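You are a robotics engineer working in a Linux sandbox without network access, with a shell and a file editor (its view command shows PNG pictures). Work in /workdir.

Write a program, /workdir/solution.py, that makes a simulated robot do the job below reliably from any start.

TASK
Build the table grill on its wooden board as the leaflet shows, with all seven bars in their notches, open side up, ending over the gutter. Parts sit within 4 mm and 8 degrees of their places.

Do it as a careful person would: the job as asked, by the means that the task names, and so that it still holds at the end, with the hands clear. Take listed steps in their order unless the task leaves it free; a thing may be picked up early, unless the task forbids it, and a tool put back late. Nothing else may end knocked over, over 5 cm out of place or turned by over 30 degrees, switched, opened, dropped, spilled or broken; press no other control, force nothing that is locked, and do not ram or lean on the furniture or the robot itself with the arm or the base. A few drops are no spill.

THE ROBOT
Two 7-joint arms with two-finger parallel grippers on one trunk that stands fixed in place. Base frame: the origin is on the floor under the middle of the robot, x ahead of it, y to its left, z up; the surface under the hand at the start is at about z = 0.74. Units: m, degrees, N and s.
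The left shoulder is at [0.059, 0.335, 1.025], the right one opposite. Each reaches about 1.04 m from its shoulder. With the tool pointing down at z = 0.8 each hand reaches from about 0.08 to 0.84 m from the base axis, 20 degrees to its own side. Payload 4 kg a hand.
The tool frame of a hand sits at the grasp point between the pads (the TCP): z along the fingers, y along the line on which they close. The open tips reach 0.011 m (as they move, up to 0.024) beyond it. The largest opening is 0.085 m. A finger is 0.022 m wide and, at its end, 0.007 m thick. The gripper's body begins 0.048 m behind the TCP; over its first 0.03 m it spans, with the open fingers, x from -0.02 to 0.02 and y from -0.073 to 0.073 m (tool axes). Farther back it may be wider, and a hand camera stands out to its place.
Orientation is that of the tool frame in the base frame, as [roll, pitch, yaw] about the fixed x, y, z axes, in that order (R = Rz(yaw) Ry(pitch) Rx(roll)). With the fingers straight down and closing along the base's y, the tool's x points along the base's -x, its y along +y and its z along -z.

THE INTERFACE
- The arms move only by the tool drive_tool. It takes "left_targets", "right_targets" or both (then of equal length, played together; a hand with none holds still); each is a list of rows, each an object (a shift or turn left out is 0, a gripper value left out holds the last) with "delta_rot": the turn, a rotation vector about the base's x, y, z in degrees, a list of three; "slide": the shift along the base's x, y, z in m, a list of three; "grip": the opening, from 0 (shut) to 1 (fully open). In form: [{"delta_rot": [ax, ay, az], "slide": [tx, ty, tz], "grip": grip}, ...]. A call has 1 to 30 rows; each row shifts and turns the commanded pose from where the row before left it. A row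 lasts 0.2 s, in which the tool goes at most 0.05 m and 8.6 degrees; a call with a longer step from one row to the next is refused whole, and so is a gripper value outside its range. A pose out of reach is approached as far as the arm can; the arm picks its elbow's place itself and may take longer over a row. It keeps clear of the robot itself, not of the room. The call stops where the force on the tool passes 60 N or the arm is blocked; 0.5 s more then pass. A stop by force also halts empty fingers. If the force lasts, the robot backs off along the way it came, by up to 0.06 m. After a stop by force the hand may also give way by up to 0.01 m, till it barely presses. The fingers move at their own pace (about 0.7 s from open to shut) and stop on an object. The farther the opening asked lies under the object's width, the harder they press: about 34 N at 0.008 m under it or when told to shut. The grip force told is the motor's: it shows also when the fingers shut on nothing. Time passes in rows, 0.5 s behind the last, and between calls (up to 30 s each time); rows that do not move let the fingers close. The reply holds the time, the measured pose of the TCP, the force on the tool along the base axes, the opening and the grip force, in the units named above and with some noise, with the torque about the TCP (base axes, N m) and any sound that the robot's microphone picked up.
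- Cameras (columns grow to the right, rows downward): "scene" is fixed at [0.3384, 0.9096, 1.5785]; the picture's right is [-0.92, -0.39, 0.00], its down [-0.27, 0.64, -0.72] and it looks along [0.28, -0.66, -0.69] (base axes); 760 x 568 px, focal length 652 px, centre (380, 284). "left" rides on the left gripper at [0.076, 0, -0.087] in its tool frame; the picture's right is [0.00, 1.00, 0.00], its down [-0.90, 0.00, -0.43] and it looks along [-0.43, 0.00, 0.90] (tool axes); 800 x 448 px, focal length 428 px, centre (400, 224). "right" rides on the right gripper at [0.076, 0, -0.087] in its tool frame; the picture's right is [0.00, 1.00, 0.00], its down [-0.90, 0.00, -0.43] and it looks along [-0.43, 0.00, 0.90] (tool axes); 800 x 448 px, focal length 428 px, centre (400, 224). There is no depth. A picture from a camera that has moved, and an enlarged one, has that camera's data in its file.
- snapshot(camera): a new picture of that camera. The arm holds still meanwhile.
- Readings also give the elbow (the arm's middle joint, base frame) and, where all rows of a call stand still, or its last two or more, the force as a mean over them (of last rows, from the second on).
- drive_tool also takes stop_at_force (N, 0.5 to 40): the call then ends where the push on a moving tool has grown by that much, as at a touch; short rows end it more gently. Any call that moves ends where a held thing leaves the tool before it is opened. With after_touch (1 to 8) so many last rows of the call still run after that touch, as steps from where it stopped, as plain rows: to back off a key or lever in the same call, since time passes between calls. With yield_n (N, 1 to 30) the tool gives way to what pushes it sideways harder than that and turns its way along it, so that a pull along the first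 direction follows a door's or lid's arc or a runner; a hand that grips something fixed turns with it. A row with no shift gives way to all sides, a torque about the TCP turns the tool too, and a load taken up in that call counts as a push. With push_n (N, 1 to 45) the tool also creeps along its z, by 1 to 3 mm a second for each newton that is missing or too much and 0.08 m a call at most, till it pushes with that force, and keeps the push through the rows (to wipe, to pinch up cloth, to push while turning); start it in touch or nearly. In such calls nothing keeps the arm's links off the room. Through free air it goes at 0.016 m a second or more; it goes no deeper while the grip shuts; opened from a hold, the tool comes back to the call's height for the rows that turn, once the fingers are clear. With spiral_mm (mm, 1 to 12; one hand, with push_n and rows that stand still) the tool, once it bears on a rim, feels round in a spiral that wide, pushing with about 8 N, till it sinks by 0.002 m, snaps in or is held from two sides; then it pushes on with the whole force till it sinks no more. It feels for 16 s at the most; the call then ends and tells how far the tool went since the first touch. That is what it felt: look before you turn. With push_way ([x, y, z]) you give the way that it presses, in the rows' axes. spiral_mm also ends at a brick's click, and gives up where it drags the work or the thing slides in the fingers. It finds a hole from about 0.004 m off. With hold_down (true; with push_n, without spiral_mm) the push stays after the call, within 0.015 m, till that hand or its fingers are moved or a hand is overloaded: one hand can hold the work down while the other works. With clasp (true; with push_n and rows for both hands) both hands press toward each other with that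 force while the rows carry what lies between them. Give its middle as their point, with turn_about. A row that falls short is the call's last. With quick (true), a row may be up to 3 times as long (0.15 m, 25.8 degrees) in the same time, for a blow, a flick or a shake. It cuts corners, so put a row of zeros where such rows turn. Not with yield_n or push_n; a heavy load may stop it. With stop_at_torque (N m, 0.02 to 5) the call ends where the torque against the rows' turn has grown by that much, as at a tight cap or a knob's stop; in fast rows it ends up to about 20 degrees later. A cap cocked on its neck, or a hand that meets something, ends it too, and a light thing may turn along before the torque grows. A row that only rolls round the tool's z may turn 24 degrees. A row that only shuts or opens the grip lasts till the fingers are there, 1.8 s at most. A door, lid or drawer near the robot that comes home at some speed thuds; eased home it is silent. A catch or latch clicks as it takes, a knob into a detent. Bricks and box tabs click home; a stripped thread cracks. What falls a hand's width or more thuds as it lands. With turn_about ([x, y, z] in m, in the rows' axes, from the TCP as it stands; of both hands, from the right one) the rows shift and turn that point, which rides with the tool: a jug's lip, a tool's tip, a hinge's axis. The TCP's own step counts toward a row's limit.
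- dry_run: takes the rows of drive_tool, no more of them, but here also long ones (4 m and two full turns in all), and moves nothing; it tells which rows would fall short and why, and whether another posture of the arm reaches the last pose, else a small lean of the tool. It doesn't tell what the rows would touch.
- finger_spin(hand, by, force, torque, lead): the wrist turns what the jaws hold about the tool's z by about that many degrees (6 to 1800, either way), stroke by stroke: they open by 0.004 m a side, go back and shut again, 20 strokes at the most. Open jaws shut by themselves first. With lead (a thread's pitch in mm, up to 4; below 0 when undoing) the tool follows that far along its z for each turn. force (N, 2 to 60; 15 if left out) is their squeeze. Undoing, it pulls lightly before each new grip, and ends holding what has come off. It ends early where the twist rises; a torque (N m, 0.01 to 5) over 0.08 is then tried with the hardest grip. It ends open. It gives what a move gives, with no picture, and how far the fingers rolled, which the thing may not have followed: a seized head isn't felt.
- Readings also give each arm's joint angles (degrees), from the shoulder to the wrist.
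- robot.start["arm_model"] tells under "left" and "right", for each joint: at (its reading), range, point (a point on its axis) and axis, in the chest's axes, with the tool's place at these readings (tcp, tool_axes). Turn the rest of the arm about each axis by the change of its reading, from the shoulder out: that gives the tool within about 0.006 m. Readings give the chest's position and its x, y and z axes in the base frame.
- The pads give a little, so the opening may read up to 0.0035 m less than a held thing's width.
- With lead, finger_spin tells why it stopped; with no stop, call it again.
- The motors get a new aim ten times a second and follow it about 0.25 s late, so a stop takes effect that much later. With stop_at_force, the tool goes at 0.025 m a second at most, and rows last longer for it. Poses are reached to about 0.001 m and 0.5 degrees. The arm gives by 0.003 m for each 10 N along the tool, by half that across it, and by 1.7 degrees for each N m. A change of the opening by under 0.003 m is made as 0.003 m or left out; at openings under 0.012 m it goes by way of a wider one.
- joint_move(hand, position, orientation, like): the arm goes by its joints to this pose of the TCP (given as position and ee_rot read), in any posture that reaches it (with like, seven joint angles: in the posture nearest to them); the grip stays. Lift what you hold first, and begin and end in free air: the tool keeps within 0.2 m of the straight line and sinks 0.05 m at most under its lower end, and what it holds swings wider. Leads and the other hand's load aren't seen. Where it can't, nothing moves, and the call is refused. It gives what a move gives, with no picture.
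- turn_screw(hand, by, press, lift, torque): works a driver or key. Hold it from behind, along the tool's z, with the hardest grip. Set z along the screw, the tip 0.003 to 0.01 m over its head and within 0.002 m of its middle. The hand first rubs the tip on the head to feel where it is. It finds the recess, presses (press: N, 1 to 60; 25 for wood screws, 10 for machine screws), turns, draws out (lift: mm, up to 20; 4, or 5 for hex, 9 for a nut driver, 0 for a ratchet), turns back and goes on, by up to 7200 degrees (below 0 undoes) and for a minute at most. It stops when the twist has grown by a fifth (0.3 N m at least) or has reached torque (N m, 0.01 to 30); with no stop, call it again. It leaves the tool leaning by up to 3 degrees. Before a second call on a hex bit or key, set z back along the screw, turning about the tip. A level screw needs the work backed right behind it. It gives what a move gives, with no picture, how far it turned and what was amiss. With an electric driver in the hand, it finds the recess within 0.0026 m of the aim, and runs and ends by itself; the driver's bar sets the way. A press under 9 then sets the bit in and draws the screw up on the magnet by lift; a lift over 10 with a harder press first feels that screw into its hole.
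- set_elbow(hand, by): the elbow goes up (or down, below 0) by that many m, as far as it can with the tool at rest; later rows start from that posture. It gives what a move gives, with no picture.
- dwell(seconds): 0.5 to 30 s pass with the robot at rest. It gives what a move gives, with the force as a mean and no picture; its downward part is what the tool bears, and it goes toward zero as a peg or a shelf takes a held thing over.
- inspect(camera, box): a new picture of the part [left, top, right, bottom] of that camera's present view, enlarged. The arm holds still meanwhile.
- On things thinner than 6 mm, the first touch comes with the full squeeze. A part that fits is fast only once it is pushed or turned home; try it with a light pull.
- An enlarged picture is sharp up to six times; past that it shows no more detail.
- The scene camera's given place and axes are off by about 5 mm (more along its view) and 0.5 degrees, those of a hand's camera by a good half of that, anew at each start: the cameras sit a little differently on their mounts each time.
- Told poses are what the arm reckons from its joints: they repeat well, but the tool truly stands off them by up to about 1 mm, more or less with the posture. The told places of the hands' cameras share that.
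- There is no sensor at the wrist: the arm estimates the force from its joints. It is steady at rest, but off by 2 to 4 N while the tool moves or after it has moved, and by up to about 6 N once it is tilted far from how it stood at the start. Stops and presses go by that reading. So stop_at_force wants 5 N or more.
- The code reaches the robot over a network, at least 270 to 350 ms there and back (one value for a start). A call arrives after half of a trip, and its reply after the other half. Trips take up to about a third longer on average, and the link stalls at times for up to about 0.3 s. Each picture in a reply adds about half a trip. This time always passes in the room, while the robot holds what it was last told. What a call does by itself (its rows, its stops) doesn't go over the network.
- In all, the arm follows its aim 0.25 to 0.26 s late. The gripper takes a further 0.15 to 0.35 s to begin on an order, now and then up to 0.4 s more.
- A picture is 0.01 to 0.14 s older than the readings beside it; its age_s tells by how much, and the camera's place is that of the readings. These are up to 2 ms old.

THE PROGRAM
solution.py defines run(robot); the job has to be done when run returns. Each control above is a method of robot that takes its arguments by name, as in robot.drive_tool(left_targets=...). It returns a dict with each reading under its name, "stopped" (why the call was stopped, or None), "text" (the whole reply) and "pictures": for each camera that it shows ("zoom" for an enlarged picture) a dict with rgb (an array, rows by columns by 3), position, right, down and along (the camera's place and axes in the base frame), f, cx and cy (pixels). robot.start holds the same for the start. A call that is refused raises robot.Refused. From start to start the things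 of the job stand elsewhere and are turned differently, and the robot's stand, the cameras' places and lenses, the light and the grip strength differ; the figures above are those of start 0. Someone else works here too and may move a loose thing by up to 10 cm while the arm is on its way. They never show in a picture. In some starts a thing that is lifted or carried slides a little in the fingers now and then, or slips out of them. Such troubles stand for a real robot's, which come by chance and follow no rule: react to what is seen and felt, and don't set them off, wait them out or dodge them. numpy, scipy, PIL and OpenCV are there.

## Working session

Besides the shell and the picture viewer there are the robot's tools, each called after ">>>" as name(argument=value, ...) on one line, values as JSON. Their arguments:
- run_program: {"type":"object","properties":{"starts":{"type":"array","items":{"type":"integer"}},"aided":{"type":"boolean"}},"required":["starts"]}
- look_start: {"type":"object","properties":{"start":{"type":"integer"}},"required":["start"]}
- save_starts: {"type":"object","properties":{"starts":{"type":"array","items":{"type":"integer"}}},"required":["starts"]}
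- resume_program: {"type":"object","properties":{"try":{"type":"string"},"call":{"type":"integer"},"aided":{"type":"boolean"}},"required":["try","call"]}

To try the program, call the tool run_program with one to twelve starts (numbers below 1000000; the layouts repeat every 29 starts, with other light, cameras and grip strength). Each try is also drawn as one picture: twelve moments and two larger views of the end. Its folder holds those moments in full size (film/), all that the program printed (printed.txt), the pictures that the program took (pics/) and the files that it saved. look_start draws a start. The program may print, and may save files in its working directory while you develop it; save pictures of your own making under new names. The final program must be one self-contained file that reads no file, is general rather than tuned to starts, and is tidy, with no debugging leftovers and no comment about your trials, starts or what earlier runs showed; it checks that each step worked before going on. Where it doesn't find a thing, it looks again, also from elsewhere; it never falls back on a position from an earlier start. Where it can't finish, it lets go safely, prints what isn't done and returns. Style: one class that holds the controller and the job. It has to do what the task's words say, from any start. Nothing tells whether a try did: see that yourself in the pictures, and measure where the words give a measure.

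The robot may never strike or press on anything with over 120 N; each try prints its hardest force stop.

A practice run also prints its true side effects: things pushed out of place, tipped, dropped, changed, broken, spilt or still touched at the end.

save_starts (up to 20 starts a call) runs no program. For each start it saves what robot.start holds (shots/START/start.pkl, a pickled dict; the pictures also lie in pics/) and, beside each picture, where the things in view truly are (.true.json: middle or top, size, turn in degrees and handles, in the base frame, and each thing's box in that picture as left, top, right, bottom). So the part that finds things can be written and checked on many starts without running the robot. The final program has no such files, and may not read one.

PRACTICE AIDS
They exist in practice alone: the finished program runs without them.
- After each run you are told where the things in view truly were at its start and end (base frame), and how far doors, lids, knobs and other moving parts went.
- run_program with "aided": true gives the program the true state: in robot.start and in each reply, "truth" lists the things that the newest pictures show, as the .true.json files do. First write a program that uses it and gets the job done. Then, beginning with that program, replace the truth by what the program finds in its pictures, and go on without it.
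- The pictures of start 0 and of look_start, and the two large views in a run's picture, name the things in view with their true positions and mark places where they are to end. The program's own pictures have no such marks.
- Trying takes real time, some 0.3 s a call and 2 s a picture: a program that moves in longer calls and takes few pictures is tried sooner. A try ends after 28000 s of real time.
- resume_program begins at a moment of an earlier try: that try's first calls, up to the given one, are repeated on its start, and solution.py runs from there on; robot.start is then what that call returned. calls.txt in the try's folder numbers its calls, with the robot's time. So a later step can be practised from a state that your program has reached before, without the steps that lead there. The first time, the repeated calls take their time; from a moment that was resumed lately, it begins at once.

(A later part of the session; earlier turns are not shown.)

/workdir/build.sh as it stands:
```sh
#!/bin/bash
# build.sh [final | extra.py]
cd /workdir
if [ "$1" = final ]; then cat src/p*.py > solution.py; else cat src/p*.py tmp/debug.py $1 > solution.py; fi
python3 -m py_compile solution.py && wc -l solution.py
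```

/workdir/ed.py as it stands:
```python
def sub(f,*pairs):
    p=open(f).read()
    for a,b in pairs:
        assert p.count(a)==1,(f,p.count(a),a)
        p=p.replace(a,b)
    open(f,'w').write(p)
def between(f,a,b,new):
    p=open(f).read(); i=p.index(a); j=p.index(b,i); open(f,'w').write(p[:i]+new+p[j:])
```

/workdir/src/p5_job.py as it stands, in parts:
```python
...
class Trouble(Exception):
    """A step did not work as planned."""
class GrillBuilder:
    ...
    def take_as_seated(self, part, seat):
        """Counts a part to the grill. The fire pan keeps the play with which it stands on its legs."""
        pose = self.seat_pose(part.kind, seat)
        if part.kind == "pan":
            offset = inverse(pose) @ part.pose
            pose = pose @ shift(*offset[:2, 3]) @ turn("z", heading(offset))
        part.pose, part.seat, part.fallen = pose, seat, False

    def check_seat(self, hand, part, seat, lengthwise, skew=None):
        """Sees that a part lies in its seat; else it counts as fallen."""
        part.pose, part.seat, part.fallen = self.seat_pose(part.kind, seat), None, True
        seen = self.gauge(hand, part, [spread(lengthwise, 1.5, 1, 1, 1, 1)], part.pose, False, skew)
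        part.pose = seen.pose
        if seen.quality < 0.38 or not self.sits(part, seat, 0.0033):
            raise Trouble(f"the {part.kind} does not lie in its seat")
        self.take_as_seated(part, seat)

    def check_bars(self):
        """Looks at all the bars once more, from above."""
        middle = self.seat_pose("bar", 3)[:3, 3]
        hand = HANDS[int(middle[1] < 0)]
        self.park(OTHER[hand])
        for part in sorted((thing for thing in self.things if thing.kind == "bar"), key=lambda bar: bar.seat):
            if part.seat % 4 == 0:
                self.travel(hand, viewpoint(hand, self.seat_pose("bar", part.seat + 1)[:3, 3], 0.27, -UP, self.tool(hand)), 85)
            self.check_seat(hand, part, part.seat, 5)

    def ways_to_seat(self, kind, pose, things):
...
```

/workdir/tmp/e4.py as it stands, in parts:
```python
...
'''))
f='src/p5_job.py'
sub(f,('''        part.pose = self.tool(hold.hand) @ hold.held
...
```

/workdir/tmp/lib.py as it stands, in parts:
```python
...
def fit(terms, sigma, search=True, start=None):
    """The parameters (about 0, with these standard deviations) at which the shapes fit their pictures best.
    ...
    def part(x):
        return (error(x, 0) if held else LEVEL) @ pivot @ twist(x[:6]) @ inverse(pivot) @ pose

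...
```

```bash
cd /workdir && cat tmp/debug.py tmp/drops.py
```

```text
# ================= development only
import pickle, time, traceback, functools
_log = open('log.txt', 'w'); _B = [None]; _n = [0]; _depth = [0]
np.set_printoptions(suppress=True, linewidth=200, precision=2)
def L(*a):
    print('%6.1f' % _B[0].state['clock'], ' ' * _depth[0], *a, file=_log, flush=True)
def F(T): return '[%.1f %.1f %.1f|%.1f %.1f %.1f]' % (*(T[:3, 3] * 1000), *Rotation.from_matrix(T[:3, :3]).as_euler('xyz', degrees=True))
def X6(x): return '(%.1f %.1f %.1f|%.1f %.1f %.1f)' % (*(x[:3] * 1000), *np.degrees(x[3:6]))
def _overlay(view, items, name):
    im = (255 * (view.rgb / 255.) ** 0.7).astype(np.uint8).copy()
    for shape, pose, blockers, col in items:
        P = inverse(view.eye) @ pose; idx, n, w = visible_edges(view, shape, P, blockers)
        px = np.rint(project(view, carry(P, shape.points[idx]))).astype(int)
        im[px[:, 1], px[:, 0]] = col
    cv2.imwrite(name, im[..., ::-1], [cv2.IMWRITE_JPEG_QUALITY, 92])
_truths = []; _quiet = []
_NAMES = dict(board='grill board', leg='grill leg', pan='fire pan', ember='ember pan', gutter='gutter', rail='notched', bar='channel bar')
def _true(kind, pose):
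    if not _truths or kind not in _NAMES: return ''
    P = carry(pose, SHAPES[kind].hull); c = carry(pose, (SHAPES[kind].low + SHAPES[kind].high) / 2)
    T = [t for _, ts in _truths[-2:] for t in ts if _NAMES[kind] in t['name']]
    if not T: return 'TRUE?'
    t = min(T, key=lambda t: np.linalg.norm(t['centre'] - c))
    return 'TRUE(%.0f %.0f %.0f h%.0f)' % (*(1000 * (t['centre'] - c)), 1000 * (np.ptp(t['foot_top_z']) - np.ptp(P[:, 2])))
class _Spy:
    def __init__(s, robot): s.r = robot
    def __getattr__(s, k):
        f = getattr(s.r, k)
        if k not in ('snapshot', 'inspect'): return f
        def g(**a):
            r = f(**a)
            if r.get('truth'): _truths.append((_B[0].state['clock'], r['truth']))
            return r
        return g
_fit_pose = fit_pose
def fit_pose(views, shape, pose, sigma, blockers=(), pivot=None, search=True):
    r = _fit_pose(views, shape, pose, sigma, blockers, pivot, search)
    if len(views) <= 3 and _B[0] and not _quiet:
        _n[0] += 1; kind = [k for k, s in SHAPES.items() if s is shape][0]
        L('fit#%d' % _n[0], kind, 'q %.2f w %.2f' % (r.quality, r.weakest), X6(r.step), F(r.pose), _true(kind, r.pose))
        for k, v in enumerate(views):
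            _overlay(v, [(SHAPES[t.kind], t.pose, outlines([o for o in _B[0].things if o is not t]), (0, 200, 255)) for t in _B[0].things if t.kind in ('board', 'pan') and t.kind != kind] + [(shape, r.pose, blockers, (0, 255, 0))], 'f%03d_%d.jpg' % (_n[0], k))
    return r
_fit_on_grill = fit_on_grill
def fit_on_grill(views, bases, shape, pose, sigma, pivot, blockers, held, fresh):
    r = _fit_on_grill(views, bases, shape, pose, sigma, pivot, blockers, held, fresh)
    _n[0] += 1; name = lambda sh: [k for k, s in SHAPES.items() if s is sh][0]
    L('fit#%d' % _n[0], name(shape), 'held' if held else 'free', 'q %.2f w %.2f base %.2f' % (r.quality, r.weakest, r.base_quality), X6(r.step), _true(name(shape), r.pose), 'own', X6(r.step[6:]), 'far', X6(r.step[12:]), '%.1f' % (r.step[18] * 1000), F(r.pose))
    for k, (v, e) in enumerate(zip(views, (r.error, r.far_error))):
        w = SimpleNamespace(**vars(v)); w.eye = e @ v.eye
        _overlay(w, [(b, p, [(shape, r.pose)] + [o for o in blockers if o[1] is not p], (0, 200, 255)) for b, p in bases] + [(shape, r.pose, blockers, (0, 255, 0))], 'f%03d_%d.jpg' % (_n[0], k))
    pickle.dump(dict(views=[dict(rgb=v.rgb, f=v.f, cx=v.centre[0] + .5, cy=v.centre[1] + .5, eye=v.eye, tool=v.tool, hand=v.hand, opening=v.opening, other=v.blockers[0][1] if v.hand == 'right' else v.blockers[1][1]) for v in views], bases=[(name(b), p) for b, p in bases], kind=name(shape), pose=pose, sigma=sigma, pivot=pivot, blockers=[(name(b), p) for b, p in blockers], held=held, fresh=fresh), open('g%03d.pkl' % _n[0], 'wb'))
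    return r
def _wrap(name, after=None, before=None):
    f = getattr(GrillBuilder, name, None)
    if f is None: return
    def g(self, *a, **k):
        _B[0] = self
        if before: before(self, *a, **k)
        _depth[0] += 1; t = time.process_time()
        try: r = f(self, *a, **k)
        except Trouble as e:
            if not getattr(e, 'seen', 0): e.seen = 1; L('TROUBLE in', name, ':', e); print('%.0f' % self.state['clock'], 'TROUBLE', name, str(e)[:110])
            raise
        finally: _depth[0] -= 1
        self.cpu = time.process_time() - t
        if after: after(self, r, *a, **k)
        return r
    setattr(GrillBuilder, name, g)
def _drive(s, r, paths, opening=None, **o):
    for h, p in paths.items():
        e = '' if not p else 'n%d err %s' % (len(p), X6(np.r_[(s.tool(h) - p[-1])[:3, 3], DEG * rotation_between(p[-1], s.tool(h))]))
        L('drive', h[0], F(s.tool(h)), e, 'w %.1f' % s.opening(h), 'F', np.array(s.state[h + '_force']), *o.values(), ('STOP ' + s.state['stopped'][:(16 if 'as was asked' in s.state['stopped'] else 300)]) if r else '', ('q %s' % np.round(s.state[h + '_joint angles']).astype(int)) if len(p) > 8 else '', 'SHORT:' + s.state['text'][:300] if 'short' in s.state['text'] else '', [l for l in s.state['text'].split('\n') if 'sound' in l.lower() or 'hear' in l.lower()] or '')
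_wrap('drive', _drive)
for _m in ('check_hold', 'gauge', 'settle', 'travel', 'find_grill'): _wrap(_m)
def _things(s, r=None, *a, **k):
    for t in s.things: L('  thing', t.kind, F(t.pose), t.seat, '%.2f' % getattr(t, 'score', 0))
    L('mounts', [F(m @ inverse(MOUNT)) for m in s.mounts.values()], 'cpu %.1f' % s.cpu)
for _m in ('first_survey', 'survey'): _wrap(_m, _things, lambda s, *a, **k: L('SURVEY'))
def _plan(s, p, *a, **k):
    L('PLAN', p.part.kind, 'cost %.1f seat' % p.cost, p.seat, 'part', F(p.part.pose), 'take', p.take.hand, F(p.take.tool), p.take.width, p.take.opening, 'put', p.put.hand, F(p.put.tool), p.put.opening, 'meet', p.meeting is not None and F(p.meeting), 'held', F(p.take.held), 'cpu %.1f' % s.cpu)
_wrap('choose', _plan)
def _dump(v): return dict(rgb=v.rgb, f=v.f, cx=v.centre[0] + .5, cy=v.centre[1] + .5, eye=v.eye, tool=v.tool, hand=v.hand, opening=v.opening, other=v.blockers[0][1] if v.hand == 'right' else v.blockers[1][1])
_last = {}
_wrap('tour', lambda s, r: _last.update(views=r))
def _keep(s, r):
    _last['n'] = _last.get('n', 0) + 1
    pickle.dump(dict(views=[_dump(v) for v in _last['views']], things=s.things, area=s.area, mounts=s.mounts, truths=_truths[-8:]), open('s%02d.pkl' % _last['n'], 'wb'))
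_wrap('survey', _keep)
_wrap('anchor', lambda s, r, views, *a, **k: L('anchor q', r, F(s.one('board').pose), [F(inverse(v.tool) @ v.correction @ v.tool) for v in views]))
_wrap('measure', lambda s, r, plan, *a, **k: L('held', F(s.hold.held), 'goal', F(r) if r is not None else None))
_wrap('sits', lambda s, r, part, seat, slack: np.linalg.norm((s.seat_pose(part.kind, seat) - part.pose)[:3, 3]) < .02 and L('MISFIT', part.kind, r, F(inverse(s.seat_pose(part.kind, seat)) @ part.pose)))
_find_fallen = find_fallen
def find_fallen(views, kind, things, around, guesses):
    t = time.process_time(); r = _find_fallen(views, kind, things, around, guesses); _n[0] += 1
    msg = 'HUNT#%d %s ev %.0f q %.2f w %.2f %s %s' % (_n[0], kind, r.evidence, r.quality, r.weakest, F(r.pose), _true(kind, r.pose)); L(msg, 'around', around * 1000, 'cpu %.1f' % (time.process_time() - t))
    for k, v in enumerate(views): _overlay(v, [(SHAPES[kind], r.pose, outlines(things), (0, 255, 0))], 'f%03d_%d.jpg' % (_n[0], k))
    pickle.dump(dict(views=[_dump(v) for v in views], kind=kind, things=things, around=around, guesses=guesses, result=r, truths=_truths[-4:]), open('h%03d.pkl' % _n[0], 'wb'))
    return r
_bar_side = bar_side
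def bar_side(views, pose, things):
    _quiet.append(1); r = _bar_side(views, pose, things); _quiet.pop()
    if len(views) == 2:
        L('RIVAL', F(r.pose), '%.2f %.2f' % (r.quality, r.weakest))
    return r
def _drift(s, r, hand, p):
    d = inverse(s.tool(hand) @ MOUNT) @ frame(p['position'], np.array([p['right'], p['down'], p['along']]).T)
    if np.linalg.norm(d[:3, 3]) > 0.0028: L('DRIFT', hand, F(d), p.get('age_s'))
_wrap('view_of', _drift)
for _m in ('pick', 'place', 'park', 'back_off', 'set_down', 'hand_over', 'check_bars', 'hunt', 'finish', 'unwind'): _wrap(_m, None, lambda s, *a, _m=_m, **k: L(_m.upper()))
def run(robot):
    b = _B[0] = GrillBuilder(_Spy(robot))
    try: TEST(b) if 'TEST' in globals() else b.run()
    except Exception: traceback.print_exc(limit=-3); L(traceback.format_exc())
    print('end', b.state['clock'], 'seated', sum(t.seat is not None for t in b.things))
    pickle.dump(dict(things=b.things, mounts=b.mounts, area=b.area, truths=_truths), open('world.pkl', 'wb'))
_rng = np.random.default_rng(int(time.time() * 1000) % 100000)
_drv = GrillBuilder.drive; _armed = [None]; _done = set()
CHANCE = dict(leg=.3, pan=.35, ember=.5, gutter=.6, rail=.45, bar=.45)
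_place = GrillBuilder.place
def _place2(s, plan):
    key = (plan.part.kind, plan.seat)
    if key not in _done:
        _done.add(key)
        if _rng.random() < CHANCE[plan.part.kind]: _armed[0] = min(_rng.random() * 1.25, 1)
    return _place(s, plan)
def _drive2(s, paths, opening=None, **o):
    if _armed[0] is not None and s.hold and len(paths.get(s.hold.hand, ())) > 3:
        h = s.hold.hand; path = paths[h]; k = max(int(_armed[0] * len(path)), 1); _armed[0] = None
        _drv(s, {h: path[:k]}); L('TEST DROP', s.hold.part.kind, F(s.tool(h) @ s.hold.held), k, len(path)); print('%.0f' % s.state['clock'], 'DROP', s.hold.part.kind, k, len(path))
        w = s.opening(h); _drv(s, {h: []}, w + 5); _drv(s, {h: []}, w + 14); return _drv(s, {h: []}, 0)
    return _drv(s, paths, opening, **o)
GrillBuilder.place = _place2; GrillBuilder.drive = _drive2
```

```bash
cd /workdir && cat src/p2_vision.py
```

```text
# ---------------------------------------------------------------- fitting shapes to pictures

BINS = 12
DISTANCES = np.array([0, 0.75, 1.25, 1.75, 2.25, 2.75, 3.5, 4.5, 5.5, 7, 9.5, 13, 18, 26, 40, 80])
RANKS = np.abs(np.arange(256)[:, None] / 4 - DISTANCES).argmin(1).astype(np.uint8)


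def make_view(picture, eye):
    """A picture with its camera's pose, its gradients and the distances to its edges, by direction.

    A byte holds the ranks among DISTANCES of two distances: to any edge, and to a strong one.
    """
    smooth = cv2.GaussianBlur(picture["rgb"].astype(np.float32), (0, 0), 0.9)
    gx, gy = (cv2.Sobel(smooth, cv2.CV_32F, *order, scale=0.125) for order in ((1, 0), (0, 1)))
    xx, yy, xy = (gx * gx).mean(2), (gy * gy).mean(2), (gx * gy).mean(2)
    size, angle = np.sqrt(np.hypot(xx - yy, 2 * xy)), 0.5 * np.arctan2(2 * xy, xx - yy)
    faint = np.maximum(0.02 * (cv2.GaussianBlur(smooth.mean(2), (0, 0), 3) + 25), 2.5 * np.median(size))
    scaled = np.minimum(100 * size / faint, 20000)
    dx, dy = ((scaled * part(angle)).astype(np.int16) for part in (np.cos, np.sin))
    distances = np.zeros((BINS,) + size.shape, np.uint8)
    for digit, low, high in ((1, 90, 140), (16, 220, 300)):
        edges = cv2.Canny(dx, dy, low, high, L2gradient=True) > 0
        for k in range(BINS):
            along = np.abs((angle / np.pi * BINS - k + BINS / 2) % BINS - BINS / 2) < 1.2
            distance = cv2.distanceTransform((~(edges & along)).astype(np.uint8), cv2.DIST_L2, 3)
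            distances[k] += digit * cv2.LUT(np.minimum(distance * 4, 255).astype(np.uint8), RANKS)
    distances[:, [0, -1]] = distances[..., [0, -1]] = 255
    gx, gy, faint = ((64 * image).astype(np.int16) for image in (gx, gy, faint))
    return SimpleNamespace(rgb=picture["rgb"], eye=eye, f=picture["f"], gx=gx, gy=gy, faint=faint,
                           centre=np.array([picture["cx"], picture["cy"]]) - 0.5, distances=distances,
                           size=np.array(size.shape[::-1]), blockers=[], news=np.broadcast_to(True, distances.shape))


def project(view, points):
    """The pixels of points that are given in the camera's frame."""
    return view.centre + view.f * points[..., :2] / np.maximum(points[..., 2:], 0.01)


def sample(image, pixels):
    columns, rows = np.moveaxis(pixels, -1, 0).astype(np.float32)
    return cv2.remap(image, columns, rows, cv2.INTER_LINEAR, borderMode=cv2.BORDER_REPLICATE).astype(np.float32)


def nearness(blur, strong):
    """For each byte of distances how near (0 to 1) an edge is, with this share for strong edges."""
    near = np.exp(-0.5 * (DISTANCES / blur) ** 2) * (DISTANCES < 80)
    return (strong * near[:, None] + (1 - strong) * near).ravel().astype(np.float32)


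def hidden(points, shape, pose):
    """Which points (camera frame) lie behind the shape at this pose (camera frame)."""
    back = inverse(pose)
    eye = back[:3, 3]
    rays = points @ back[:3, :3].T
    covered = np.zeros(len(points), bool)
    with np.errstate(divide="ignore", invalid="ignore"):
        a, b = (shape.low - eye) / rays, (shape.high - eye) / rays
        near = np.flatnonzero(np.minimum(a, b).max(1).clip(0) <= np.maximum(a, b).min(1).clip(None, 1))
        for planes in shape.planes if len(near) else ():
            slope = rays[near] @ planes[:, :3].T + 1e-12
            meet = -(planes[:, :3] @ eye + planes[:, 3]) / slope
            covered[near] |= np.where(slope < 0, meet, 0).max(1) < np.where(slope > 0, meet, 1).min(1).clip(None, 1)
    return covered


def visible_edges(view, shape, pose, blockers):
    """The shape's edge points that show in the view, their normals in the picture and their weights.

    The shape's pose is in the camera's frame; blockers are (shape, pose in the base frame).
    """
    points = carry(pose, shape.points)
    facing = np.einsum("ijk,ik->ij", shape.normals @ pose[:3, :3].T, unit(points)) < 0
    outline = (facing[:, 0] != facing[:, 1]) & ~shape.hollow
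    pixels = project(view, points)
    index = np.flatnonzero((outline | (facing.any(1) & ~shape.rounded)) & (points[:, 2] > 0.03)
                           & ((pixels > 4) & (pixels < view.size - 5)).all(1))
    lifted = carry(pose, shape.points[index] + 0.4 * MM * shape.outward[index])
    covered = hidden(lifted, shape, pose)
    for other, place in list(blockers) + view.blockers:
        covered |= hidden(lifted, other, inverse(view.eye) @ place)
    index = index[~covered]
    along = project(view, points[index] + MM * shape.tangents[index] @ pose[:3, :3].T) - pixels[index]
    length = np.linalg.norm(along, axis=1) * points[index, 2] / (view.f * MM)
    weights = np.where(outline | shape.drawn, 1.0, np.where(shape.hollow, 0.25, 0.5))[index] * length.clip(0, 1)
    return index, unit(along)[:, ::-1] * (1, -1), weights


def linearise(term, x, free):
    """A term's visible edge points at the parameters x: where they show and how they move with x."""
    view, shape, place, blockers = term
    pose = place(x)
    index, normals, weights = visible_edges(view, shape, pose, blockers)
    points = carry(pose, shape.points[index])
    pixels = project(view, points)
    steps = np.eye(len(x))[free] * 1e-4
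    slopes = np.stack([project(view, carry(place(x + step), shape.points[index])) - pixels for step in steps], -1) / 1e-4
    bins = np.round(np.arctan2(normals[:, 1], normals[:, 0]) / np.pi * BINS).astype(int) % BINS
    scale = view.f * MM / points[:, 2]
    noise = np.hypot(0.5, 0.15 * scale)
    shared = np.bincount(shape.edges[index], weights)[shape.edges[index]] * (0.1 + 0.06 * scale ** 2)
    return SimpleNamespace(view=view, pixels=pixels, normals=normals, slopes=slopes, bins=bins, scale=scale, noise=noise,
                           weights=weights, trust=weights / (4 * noise ** 2 + shared),
                           across=np.einsum("ij,ijk->ik", normals, slopes))


def visible_lines(terms, x, free):
    return [edges for edges in (linearise(term, x, free) for term in terms) if len(edges.weights) >= 8]


def votes(lines):
    """Each edge point's share in fixing each of the parameters."""
    pull = np.concatenate([(edges.across * (edges.weights / edges.scale)[:, None]) ** 2 for edges in lines]) + 1e-15
    return np.split(pull / pull.sum(0), np.cumsum([len(edges.weights) for edges in lines])[:-1])


def edge_match(edges, pixels, pick=slice(None), blur=0.0):
    """How well (0 to 1) each of the picked edge points meets a picture's edge, were it at these pixels."""
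    width, height = edges.view.size
    spots = np.rint(pixels).astype(np.int32)
    flat = (edges.bins[pick] * height + spots[..., 1].clip(0, height - 1)) * width + spots[..., 0].clip(0, width - 1)
    return nearness(max(blur, 1.1, 0.35 * edges.scale.mean()), 0.4)[edges.view.distances.ravel()[flat]]


def coarse_search(lines, offset, sigma):
    """The step of the parameters that brings most edge points onto edges, by ever narrower random trials."""
    shares = [np.cumsum(share.mean(1)) for share in votes(lines)]
    picks = [np.searchsorted(share, np.arange(0.5, 400 * share[-1]) / 400) for share in shares]
    sway = np.sqrt(np.mean(np.concatenate([(edges.slopes * sigma / edges.scale[:, None, None]) ** 2 for edges in lines]).sum(1), axis=0))
    width = np.linalg.norm(sway)
    steps = np.vstack([np.zeros(len(sigma)), RANDOM.normal(size=(1500, len(sigma))) * sigma - offset])
    while True:
        width *= 0.55
        score = -0.004 * (((steps + offset) / sigma) ** 2).sum(1)
        for edges, pick in zip(lines, picks):
            moved = edges.pixels[pick] + (steps @ edges.slopes[pick].reshape(-1, len(sigma)).T).reshape(len(steps), len(pick), 2)
            score += edge_match(edges, moved, pick, 0.4 * width * edges.scale.mean()).sum(1) / 400
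        best = steps[np.argsort(-score)[:40]]
        if width <= 0.7:
            return best[0]
        jump = np.minimum(0.5 * width / (sway + 1e-9), 0.6) * sigma
        noise = RANDOM.normal(size=(600, len(sigma))) * (RANDOM.random((600, len(sigma))) < 0.6)
        steps = np.vstack([best, np.repeat(best, 15, 0) + noise * jump])


def edge_offsets(edges):
    """For each edge point the distances (pixels) to the edges across it, and how clear each of them is."""
    view = edges.view
    reach = np.arange(-7, 7.1, 0.5)
    line = edges.pixels[:, None] + reach[:, None] * edges.normals[:, None]
    along = edges.normals[:, None, ::-1] * (1, -1)
    gx, gy = (sum(sample(image, line + k * along) for k in (-1.5, 0, 1.5)) / 3 for image in (view.gx, view.gy))
    nx, ny = edges.normals[:, 0, None, None], edges.normals[:, 1, None, None]
    across, lengthwise = (np.sqrt((part ** 2).mean(2)) for part in (gx * nx + gy * ny, gx * ny - gy * nx))
    before, here, after = across[:, :-2], across[:, 1:-1], across[:, 2:]
    peak = (here > before) & (here >= after) & (here > 2 * lengthwise[:, 1:-1])
    strength = (here / sample(view.faint, line[:, 1:-1])) ** 2
    offsets = reach[1:-1] + np.where(peak, 0.25 * (before - after) / np.minimum(before - 2 * here + after, -1e-9), 0)
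    return offsets, peak * strength / (strength + 3)


def fit(terms, sigma, search=True, start=None):
    """The parameters (about 0, with these standard deviations) at which the shapes fit their pictures best.

    A term is (view, shape, function from the parameters to the shape's pose in the camera's frame, blockers).
    """
    free = np.flatnonzero(sigma)
    x, prior = np.zeros(len(sigma)) if start is None else start.copy(), sigma[free]
    for stage in ("coarse", "coarse", "fine", "fine")[0 if search else 2:]:
        lines = visible_lines(terms, x, free)
        if not lines:
            break
        if stage == "coarse":
            x[free] += coarse_search(lines, x[free], prior)
            continue
        offsets, clear = map(np.concatenate, zip(*map(edge_offsets, lines)))
        slopes, noise, trust = map(np.concatenate, zip(*((edges.across, edges.noise, edges.trust) for edges in lines)))
        step = np.zeros(len(free))
        for slack in (2.0, 1.6, 1.3, 1.0, 1.0, 1.0):
            gaps = offsets - (slopes @ step)[:, None]
            belief = clear * np.exp(-0.5 * (gaps / (slack * noise[:, None])) ** 2)
            belief *= (trust / (belief.sum(1) + 0.15))[:, None]
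            system = slopes.T * belief.sum(1) @ slopes + np.diag(prior ** -2)
            step = np.linalg.solve(system, slopes.T @ (belief * offsets).sum(1) - x[free] / prior ** 2)
        x[free] += step
    return x


def rate(terms, x, sigma):
    """The share of the terms' edges that meet edges of the pictures, and that share for the worst held parameter."""
    lines = visible_lines(terms, x, np.flatnonzero(sigma))
    if not lines:
        return 0.0, 0.0
    shares = sum(edge_match(edges, edges.pixels) @ share for edges, share in zip(lines, votes(lines)))
    return shares.mean(), shares.min()


def fit_pose(views, shape, pose, sigma, blockers=(), pivot=None, search=True):
    """Fits a shape's pose; sigma holds along and about the axes of the frame pivot (else the shape's own)."""
    pivot = pose if pivot is None else pivot
    rest = inverse(pivot) @ pose
    terms = [(view, shape, lambda x, seen=inverse(view.eye) @ pivot: seen @ twist(x) @ rest, blockers)
             for view in views]
    x = fit(terms, sigma, search)
    quality, weakest = rate(terms, x, sigma)
    return SimpleNamespace(pose=pivot @ twist(x) @ rest, quality=quality, weakest=weakest, step=x)


def fit_on_grill(views, bases, shape, pose, sigmas, pivot, blockers, held, fresh):
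    """Fits a part together with the errors of a near and a far view, which the grill's bases reveal.

    A held part rides with the first view, whose error is nearly known unless it is fresh. Of the ever wider
    sigmas, a wider one counts only if it fits clearly better. Gives the part's pose and the first view's error.
    """
    centres = [frame(pivot[:3, 3]), views[1].eye]

    def error(x, k):
        return centres[k] @ twist(x[6 + 6 * k:12 + 6 * k]) @ inverse(centres[k])

    def part(x):
        return (error(x, 0) if held else LEVEL) @ pivot @ twist(x[:6]) @ inverse(pivot) @ pose

    def seen(x, k):
        return inverse(error(x, k) @ views[k].eye)

    errors = np.r_[np.zeros(6), spread(1.3, 1.3, 0.8, 0.25, 0.25, 0.3) * (1 if fresh else 0.3),
                   spread(1.5, 1.5, 1.5, 0.35, 0.35, 0.35), 1.5 * MM]
    near, far = (errors * (np.arange(19) // 6 == k) for k in (1, 2))
    grill = [[(view, base, lambda x, k=k, place=place: seen(x, k) @ place,
               [(shape, pose)] + [other for other in blockers if other[1] is not place]) for base, place in bases]
             for k, view in enumerate(views)]
    own = [(view, shape, lambda x, k=k: shift(z=k * x[18]) @ seen(x, k) @ part(x), blockers) for k, view in enumerate(views)]
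    start, best = fit(grill[0] + own[1:] * held, near, fresh, fit(grill[1], far)), None
    sigmas = [np.r_[sigma, np.zeros(13)] for sigma in sigmas]
    for sigma in sigmas:
        x = fit(grill[0] + grill[1] + own, sigma + errors, False, fit(own, sigma, True, start))
        quality, weakest = rate(own, x, sigmas[0])
        if best is None or quality > best.quality + 0.2:
            best = SimpleNamespace(pose=part(x), quality=quality, weakest=weakest, step=x, error=error(x, 0),
                                   far_error=error(x, 1), base_quality=rate(grill[1], x, far)[0])
    return best
```

```bash
cd /workdir && cat src/p3_find.py
```

```text
# ---------------------------------------------------------------- finding things on the table

CELL, LAYER = 0.002, 0.004
GRID_X, GRID_Y = np.arange(0.26, 1.1, CELL), np.arange(-0.74, 0.82, CELL)
STEEL, WARM, ODD, WHITE = range(BINS, BINS + 4)
COLOURS = dict(board=WARM, pan=ODD, leaflet=WHITE, ember=ODD, gutter=ODD, full_rack=ODD, rail=STEEL, bar=STEEL, leg=STEEL)
RESTS = dict(leg=[LEVEL, LYING], bar=[turn("x", roll) for roll in (0, 56.3, 90, 180, -90, -56.3)], rail=[ON_SIDE])


def ramp(value, low, high):
    return np.clip((value - low) / (high - low), 0, 1)


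def colour_maps(view):
    """For each pixel how like steel it is, how much warmer than the table, how unlike the table and how white."""
    smooth = cv2.GaussianBlur(view.rgb.astype(np.float32), (0, 0), 1.0)
    warmth, light = np.log((smooth[..., 0] + 14) / (smooth[..., 2] + 14)), smooth[..., 1]
    wood = (light > np.median(light)) & (warmth > 0.2)
    warmth, light = (image / np.median(image[wood] if wood.any() else image) for image in (warmth, light))
    grey, warm = ramp(warmth, 0.75, 0.45), ramp(warmth, 1.25, 1.6)
    narrow = ramp(light / cv2.morphologyEx(light + 0.02, cv2.MORPH_CLOSE, np.ones((35, 35), np.uint8)), 0.75, 0.45)
    return [np.maximum(grey, narrow * (1 - warm)), warm, np.max([grey, warm, ramp(light, 0.75, 0.5)], 0),
            grey * ramp(light, 0.6, 0.9)]


def clue_maps(view):
    """The view's nearness to edges (by direction, less what clutter gives) and its colours."""
    edges = (cv2.LUT(distances, nearness(2.0, 0.6)) for distances in view.distances)
    maps = itertools.chain((image - 0.5 * cv2.blur(image, (61, 61)) for image in edges), colour_maps(view))
    return np.array([(255 * image.clip(0, 1)).astype(np.uint8) for image in maps])


def skyline(view, blockers):
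    """For each of the view's pixels, up to what height over the table (mm) these shapes hide what lies there."""
    heights = np.zeros(view.rgb.shape[:2], np.uint8)
    pieces = [carry(pose, piece) for shape, pose in view.blockers + blockers for piece in shape.pieces]
    for corners in sorted(pieces, key=lambda corners: corners[:, 2].max()):
        points = carry(inverse(view.eye), corners)
        if points[:, 2].min() > 0.02:
            top = min((corners[:, 2].max() - TABLE) / MM + 8, 255)
            cv2.fillConvexPoly(heights, cv2.convexHull(project(view, points).astype(np.int32)), top)
    heights[[0, -1]] = heights[:, [0, -1]] = 255
    return cv2.dilate(heights, np.ones((5, 5), np.uint8))


def clues_at(layers, height, xs=GRID_X, ys=GRID_Y):
    """The views' clues, brought to a level grid at this height and averaged: [kind of clue, x, y]."""
    total = np.zeros((BINS + 4, len(xs), len(ys)), np.uint16)
    seen = np.zeros(total.shape[1:], np.float32)
    angles = np.arange(BINS) * np.pi / BINS
    for view, maps, cover in layers:
        back = inverse(view.eye)
        points = carry(back, np.stack(np.broadcast_arrays(xs[::8, None], ys[::8], height), -1))
        rough = project(view, points)
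        inside = np.argwhere(((rough > -40) & (rough < view.size + 40)).all(-1))
        if not len(inside):
            continue
        area = tuple(slice(8 * low, 8 * high + 1) for low, high in zip(inside.min(0), inside.max(0)))
        points = carry(back, np.stack(np.broadcast_arrays(xs[area[0], None], ys[area[1]], height), -1))
        column, row = np.moveaxis(np.rint(project(view, points)).clip(0, view.size - 1).astype(np.int32), -1, 0)
        weight = cover[row, column] <= min((height - TABLE) / MM, 254)
        flat, slope = row * view.size[0] + column, (points[::8, ::8, :2] / points[::8, ::8, 2:]).astype(np.float32)
        for k, way in enumerate(np.c_[-np.sin(angles), np.cos(angles), 0 * angles] @ back[:3, :3].T):
            along = way[:2] - slope * way[2]
            bins = np.rint(np.arctan2(-along[..., 0], along[..., 1]) / np.pi * BINS).astype(np.int32) % BINS
            bins = cv2.resize(bins, flat.shape[::-1], interpolation=cv2.INTER_NEAREST)
            total[(k,) + area] += maps.ravel()[bins * cover.size + flat] * weight
        total[(slice(BINS, None),) + area] += maps[BINS:, row, column] * weight
        seen[area] += weight
    return (total / (seen + 0.3)).astype(np.uint8)


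def resting(kind, axes):
    """The shape's pose when it lies on the table's origin with these axes."""
    return shift(z=TABLE - carry(axes, SHAPES[kind].hull)[:, 2].min()) @ axes


def template(shape, pose):
    """What the shape shows from above: points on its edges with their directions, and points on its top."""
    eye = frame((0, 0, 3), DOWN)
    above = SimpleNamespace(eye=eye, f=1000, centre=np.zeros(2) + 500, size=np.zeros(2) + 1000, blockers=[])
    index, _, weights = visible_edges(above, shape, inverse(eye) @ pose, [])
    ceiling = carry(pose, shape.hull)[:, 2].min() + 0.085
    low = carry(pose, shape.points[index])[:, 2] < ceiling
    index, weights = index[low], weights[low]
    ways = shape.tangents[index] @ pose[:3, :3].T
    angles = np.arctan2(-ways[:, 0], ways[:, 1])
    bins = np.rint(angles / np.pi * BINS).astype(int) % BINS
    chance = weights ** 2 / np.sqrt(np.bincount(bins, weights ** 2)[bins] + 10)
    pick = np.searchsorted(np.cumsum(chance), (np.arange(72) + 0.5) / 72 * chance.sum())
    inner = carry(pose, shape.inner)
    top = inner[~hidden(carry(inverse(eye), inner + 3 * MM * UP), shape, inverse(eye) @ pose)
                & (inner[:, 2] < ceiling)]
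    return carry(pose, shape.points[index[pick]]), angles[pick], top[:24]


def candidates(clues, kind, pose, yaws, area):
    """The poses, turned and shifted over the area, at which the clues speak most for the thing, with their scores."""
    points, angles, top = template(SHAPES[kind], pose)
    margin = int(np.linalg.norm(np.vstack([points, top])[:, :2], axis=1).max() / CELL) + 2
    best, best_yaw = (np.zeros(area.shape, np.float32) for _ in range(2))

    def gather(spots, channels, yaw):
        total = np.zeros(np.add(best.shape, 2 * margin), np.uint16)
        for (i, j), z, channel in zip(margin - np.rint(carry(turn("z", yaw), spots)[:, :2] / CELL).astype(int),
                                      spots[:, 2], channels):
            total[i:i + len(GRID_X), j:j + len(GRID_Y)] += clues(round((z - TABLE) / LAYER))[channel]
        return total[margin:-margin, margin:-margin] / np.float32(255 * len(spots))

    for yaw in yaws:
        score = gather(points, np.rint((angles / np.pi + yaw / 180) * BINS).astype(int) % BINS, yaw)
        if kind in COLOURS:
            score *= 0.04 + gather(top, [COLOURS[kind]] * len(top), yaw)
        best_yaw[score > best] = yaw
        np.maximum(best, score, out=best)
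    peaks = np.argwhere((best == cv2.dilate(best, np.ones((7, 7), np.uint8))) & (best > 0.06) & area)
    peaks = peaks[np.argsort(-best[tuple(peaks.T)])[:80]]
    return [(best[i, j], shift(GRID_X[i], GRID_Y[j]) @ turn("z", best_yaw[i, j]) @ pose) for i, j in peaks]


def table_area(views):
    """Which cells of the grid lie on the table: the hull of the largest patch of bare wood."""
    layers = [(view, 255 - view.clues, skyline(view, [])) for view in views]
    bare = cv2.morphologyEx((clues_at(layers, TABLE)[ODD] > 140).astype(np.uint8), cv2.MORPH_OPEN, np.ones((3, 3)))
    patches = cv2.findContours(cv2.dilate(bare, np.ones((7, 7))), cv2.RETR_EXTERNAL, cv2.CHAIN_APPROX_SIMPLE)[0]
    area = np.zeros(bare.shape, np.uint8)
    if patches:
        cv2.fillConvexPoly(area, cv2.convexHull(max(patches, key=cv2.contourArea)), 1)
    return cv2.erode(area, np.ones((7, 7))) > 0


def yaws_for(kind, axes):
    if kind == "leg":
        return [0] if axes is LEVEL else range(0, 180, 10)
    if kind == "leaflet":
        return range(-135, -44, 2)
    return range(0, 360 if kind == "pan" or axes is ON_SIDE else 180, 3)


def thing_at(kind, pose, score=1.0):
    return SimpleNamespace(kind=kind, pose=pose, score=score, seat=None, fetched=False, fallen=False)


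def outlines(things):
    return [(SHAPES[thing.kind], thing.pose) for thing in things]


def overlaps(kind, pose, things, slack=0.0):
    """Whether a thing at this pose would reach into one of the things, by more than errors (and slack, in mm) explain."""
    return any(gap(SOLIDS[kind], pose, SOLIDS[thing.kind], thing.pose, 0) / MM + slack
               < (-1.2 if thing.kind in ("pan", "ember", "gutter", "rail", "leaflet") else -3) for thing in things)


def find(views, wanted, known, area, height=0.0, earlier=()):
    """Up to wanted[kind] things of each kind that rest this high over the area, clear of all other things.

    The places at which things were seen earlier are tried as well.
    """
    layers = [(view, view.clues, skyline(view, outlines(known))) for view in views]
    clues = lru_cache(None)(lambda level: clues_at(layers, TABLE + LAYER * level))
    queue = [(-score, 0, kind, pose, score) for kind in wanted if wanted[kind]
             for axes in RESTS.get(kind, [LEVEL])[:2 if kind == "leg" else 1]
             for score, pose in candidates(clues, kind, shift(z=height) @ resting(kind, axes), yaws_for(kind, axes), area)]
    queue += [(-0.15, 0, thing.kind, thing.pose, 0.15) for thing in earlier if wanted.get(thing.kind)]
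    found = []
    while queue:
        queue.sort(key=lambda entry: -entry[0])
        rank, fitted, kind, pose, score = queue.pop()
        if sum(thing.kind == kind for thing in found) == wanted[kind] or -rank < 0.07:
            continue
        if overlaps(kind, pose, known + found, 0 if fitted else 1.3):
            continue
        if fitted:
            found.append(thing_at(kind, pose, -rank))
        else:
            result = fit_pose(views, SHAPES[kind], pose, spread(3, 3, yaw=2), outlines(known + found), frame(pose[:3, 3]))
            queue.append((-score * ramp(result.quality, 0.2, 0.55), 1, kind, result.pose, score))
    return found


# ---------------------------------------------------------------- finding a part that has fallen

SLOPES = (0, -3, 3, -6, 6, -10, 10, -15, 15, -21, 21, -28, 28, -36, 36)
FOOTPRINTS = dict(leg=[(LEVEL, 4, 4), (LYING, 44, 4)], pan=[(LEVEL, 240, 150)], ember=[(LEVEL, 160, 74)],
                  gutter=[(LEVEL, 212, 16)], rail=[(ON_SIDE, 240, 24), (LEVEL, 230, 2)], bar=[(LEVEL, 152, 4)])


def relief(things, xs=GRID_X, ys=GRID_Y):
    """How high the things reach over each cell of a grid."""
    heights = np.full((len(xs), len(ys)), TABLE, np.float32)
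    pieces = [carry(thing.pose, piece) for thing in things for piece in SOLIDS[thing.kind].pieces]
    for corners in sorted(pieces, key=lambda corners: corners[:, 2].max()):
        cells = (corners[:, 1::-1] - (ys[0], xs[0])) / CELL
        cv2.fillConvexPoly(heights, cv2.convexHull(np.rint(cells).astype(np.int32)), corners[:, 2].max())
    return heights


def discount(view, things):
    """Gives the view clues in which the edges of these things count for nothing."""
    known = np.ones(view.distances.shape, np.uint8)
    for k, (shape, pose) in enumerate(outlines(things)):
        seen = inverse(view.eye) @ pose
        index, normals, _ = visible_edges(view, shape, seen, outlines(things[:k] + things[k + 1:]))
        columns, rows = np.rint(project(view, carry(seen, shape.points[index]))).astype(int).T
        for aside in (-1.3, 0, 1.3):
            known[np.rint(np.arctan2(normals[:, 1], normals[:, 0]) / np.pi * BINS + aside).astype(int) % BINS, rows, columns] = 0
    view.news = np.array([cv2.distanceTransform(image, cv2.DIST_L2, 3) > 4 for image in known])
    view.clues = clue_maps(view)
    view.clues[:BINS] *= view.news


def landing(heights, length, width, tilts):
    """For each cell, how high the middle of a plate (mm) comes to rest over it, and with which of the tilts."""
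    u, v = CELL * np.indices(heights.shape, np.float32)
    levels = []
    for tilt in tilts:
        plane = (-tilt[0, 2] / tilt[2, 2] * u - tilt[1, 2] / tilt[2, 2] * v).astype(np.float32)
        plate = np.ones([int(size * MM / CELL) | 1 for size in (length * tilt[0, 0], width * tilt[1, 1])], np.uint8)
        levels.append(cv2.dilate(heights - plane, plate) + plane)
    return np.min(levels, 0), np.argmin(levels, 0)


def perches(views, kind, things, around, reach):
    """The poses in which a part would lie on the things near this place and that the clues speak for, the best first."""
    shape = SHAPES[kind]
    half = int((reach + np.linalg.norm(shape.high - shape.low) / 2 + 0.03) / CELL)
    xs, ys = (middle + CELL * np.arange(-half, half + 1) for middle in around[:2])
    heights, layers = relief(things, xs, ys), [(view, view.clues, skyline(view, [])) for view in views]
    volume = np.array([clues_at(layers, z, xs, ys) for z in np.arange(TABLE, min(heights.max(), TABLE + 0.15) + 0.08, LAYER)])
    cells = np.argwhere(np.hypot(*np.indices(heights.shape) - half) * CELL < reach)
    strides, entries = np.array(volume.strides)[[2, 3, 0]], []
    for axes, length, width in FOOTPRINTS[kind]:
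        hull = carry(axes, shape.hull)
        rest = shift(y=-(hull[:, 1].min() + hull[:, 1].max()) / 2 * (kind != "pan"), z=-hull[:, 2].min()) @ axes
        points, angles, top = template(shape, rest)
        tilts = np.array([turn(axis, slope) for axis in "yx"[:1 + (width > 50)] for slope in SLOPES[:None if length > 10 else 1]])
        for yaw in yaws_for(kind, axes):
            spin = turn("z", yaw)
            turned = cv2.warpAffine(heights, cv2.getRotationMatrix2D((half, half), yaw, 1), heights.shape,
                                    flags=cv2.INTER_NEAREST | cv2.WARP_INVERSE_MAP, borderMode=cv2.BORDER_REPLICATE)
            level, tilt = (image[tuple(cells.T)] for image in landing(turned, length, width, tilts))
            spots = np.c_[np.rint((cells - half) @ spin[:2, :2].T) + half, (level - TABLE) / LAYER]
            channels = np.r_[np.rint((angles / np.pi + yaw / 180) * BINS) % BINS, [COLOURS[kind]] * len(top)]
            offsets = np.rint([carry(spin @ each, np.vstack([points, top])) / (CELL, CELL, LAYER) for each in tilts]) @ strides
            offsets = (offsets + channels * volume.strides[1]).astype(np.int32)
            clues = volume.take((np.rint(spots) @ strides).astype(np.int32)[:, None] + offsets[tilt], mode="clip")
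            scores = clues[:, :len(points)].mean(1) / 255 * (0.2 + clues[:, len(points):].mean(1) / 255)
            entries += [(scores[k], shift(xs[int(spots[k, 0])], ys[int(spots[k, 1])], level[k]) @ spin @ tilts[tilt[k]] @ rest)
                        for k in np.argsort(-scores)[:150]]
    seen = []
    for score, pose in sorted(entries, key=lambda entry: -entry[0]):
        if all(apart(kind, pose, other) > 0.007 for other in seen):
            seen.append(pose)
            yield pose


def apart(kind, pose, other):
    """About how far the part's outline at one pose lies from that at the other."""
    a, b = (carry(each, SHAPES[kind].hull) for each in (pose, other))
    return np.linalg.norm(a[:, None] - b, axis=-1).min(1).mean()


def evidence(views, shape, pose, blockers):
    """How much new edge the pictures show where the shape has edges, less how much they lack."""
    terms = [(view, shape, lambda x, seen=inverse(view.eye) @ pose: seen, blockers) for view in views]
    total = 0.0
    for edges in visible_lines(terms, np.zeros(1), [0]):
        match = edge_match(edges, edges.pixels) - 0.35
        columns, rows = np.rint(edges.pixels).astype(int).T
        total += edges.weights @ np.where(edges.view.news[edges.bins, rows, columns], match, np.minimum(match, 0))
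    return total


def bar_side(views, pose, things):
    """The fit of a bar at this place with the side up that suits the pictures best; a near tie goes to the open side."""
    middle, centre = middle_of("bar", pose), shift(z=-0.008)
    if middle[2] < TABLE + 0.014 and abs(pose[2, 0]) < 0.03:
        pivot, sigma = frame(middle) @ turn("z", heading(pose)), spread(3, 3, 0.7, 1, 0.3, 2)
        poses = [shift(z=-middle[2]) @ pivot @ resting("bar", axes @ centre) for axes in RESTS["bar"]]
    else:
        pivot, sigma = frame(middle, pose[:3, :3]), spread(3, 3, 3, 8, 2, 2)
        poses = [pivot @ turn("x", roll) @ centre for roll in range(0, 360, 45)]
    fits = [fit_pose(views, SHAPES["bar"], each, sigma, outlines(things), pivot) for each in poses]
    return max(fits, key=lambda seen: seen.quality + seen.weakest + 0.12 * (seen.pose[2, 2] > 0.98))


def find_fallen(views, kind, things, around, guesses):
    """The best fit of a part that lies any way up near this place, also on other things."""
    for view in views:
        discount(view, things)
    shape, blockers = SHAPES[kind], outlines(things)
    sigma = spread(3, 3, 3, *dict(leg=(5, 5, 0), pan=(2, 2, 2), ember=(3, 2, 2)).get(kind, (8, 2, 2)))
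    fits = [fit_pose(views, shape, pose, sigma, blockers, frame(middle_of(kind, pose), pose[:3, :3]))
            for pose in guesses + list(itertools.islice(perches(views, kind, things, around, 0.13), 12))]
    fits.sort(key=lambda seen: -evidence(views, shape, seen.pose, blockers))
    fits = [bar_side(views, seen.pose, things) if kind == "bar" else fit_pose(views, shape, seen.pose, sigma / 2, blockers)
            for seen in fits[:2]]
    for seen in fits:
        seen.evidence = evidence(views, shape, seen.pose, blockers)
    return max(fits, key=lambda seen: seen.evidence)
```

```bash
cd /workdir && cp -r src tmp/src020 && cat > tmp/e6.py <<'EOF'
from ed import *
sub('src/p5_job.py',
('''    def check_seat(self, hand, part, seat, lengthwise, skew=None):
        """Sees that a part lies in its seat; else it counts as fallen."""
''','''    def check_seat(self, hand, part, seat, lengthwise, skew=None):
        """Sees that a part lies in its seat; else it counts as fallen. Gives the fit."""
'''),
('''            raise Trouble(f"the {part.kind} does not lie in its seat")
        self.take_as_seated(part, seat)
''','''            raise Trouble(f"the {part.kind} does not lie in its seat")
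        self.take_as_seated(part, seat)
        return seen
'''),
('''            self.check_seat(hand, part, part.seat, 5)
''','''            if self.check_seat(hand, part, part.seat, 5).weakest < 0.22:
                part.seat, part.fallen = None, True
                raise Trouble("a bar does not end over the gutter")
'''))
EOF
PYTHONPATH=. python3 tmp/e6.py && ./build.sh; ls runs | tail -5; df -h /workdir | tail -1
```

```text
1918 solution.py
019_start39
020_start58
020_start60
020_start63
020_start65
/dev/vda        252G   14G   69G  17% /
```

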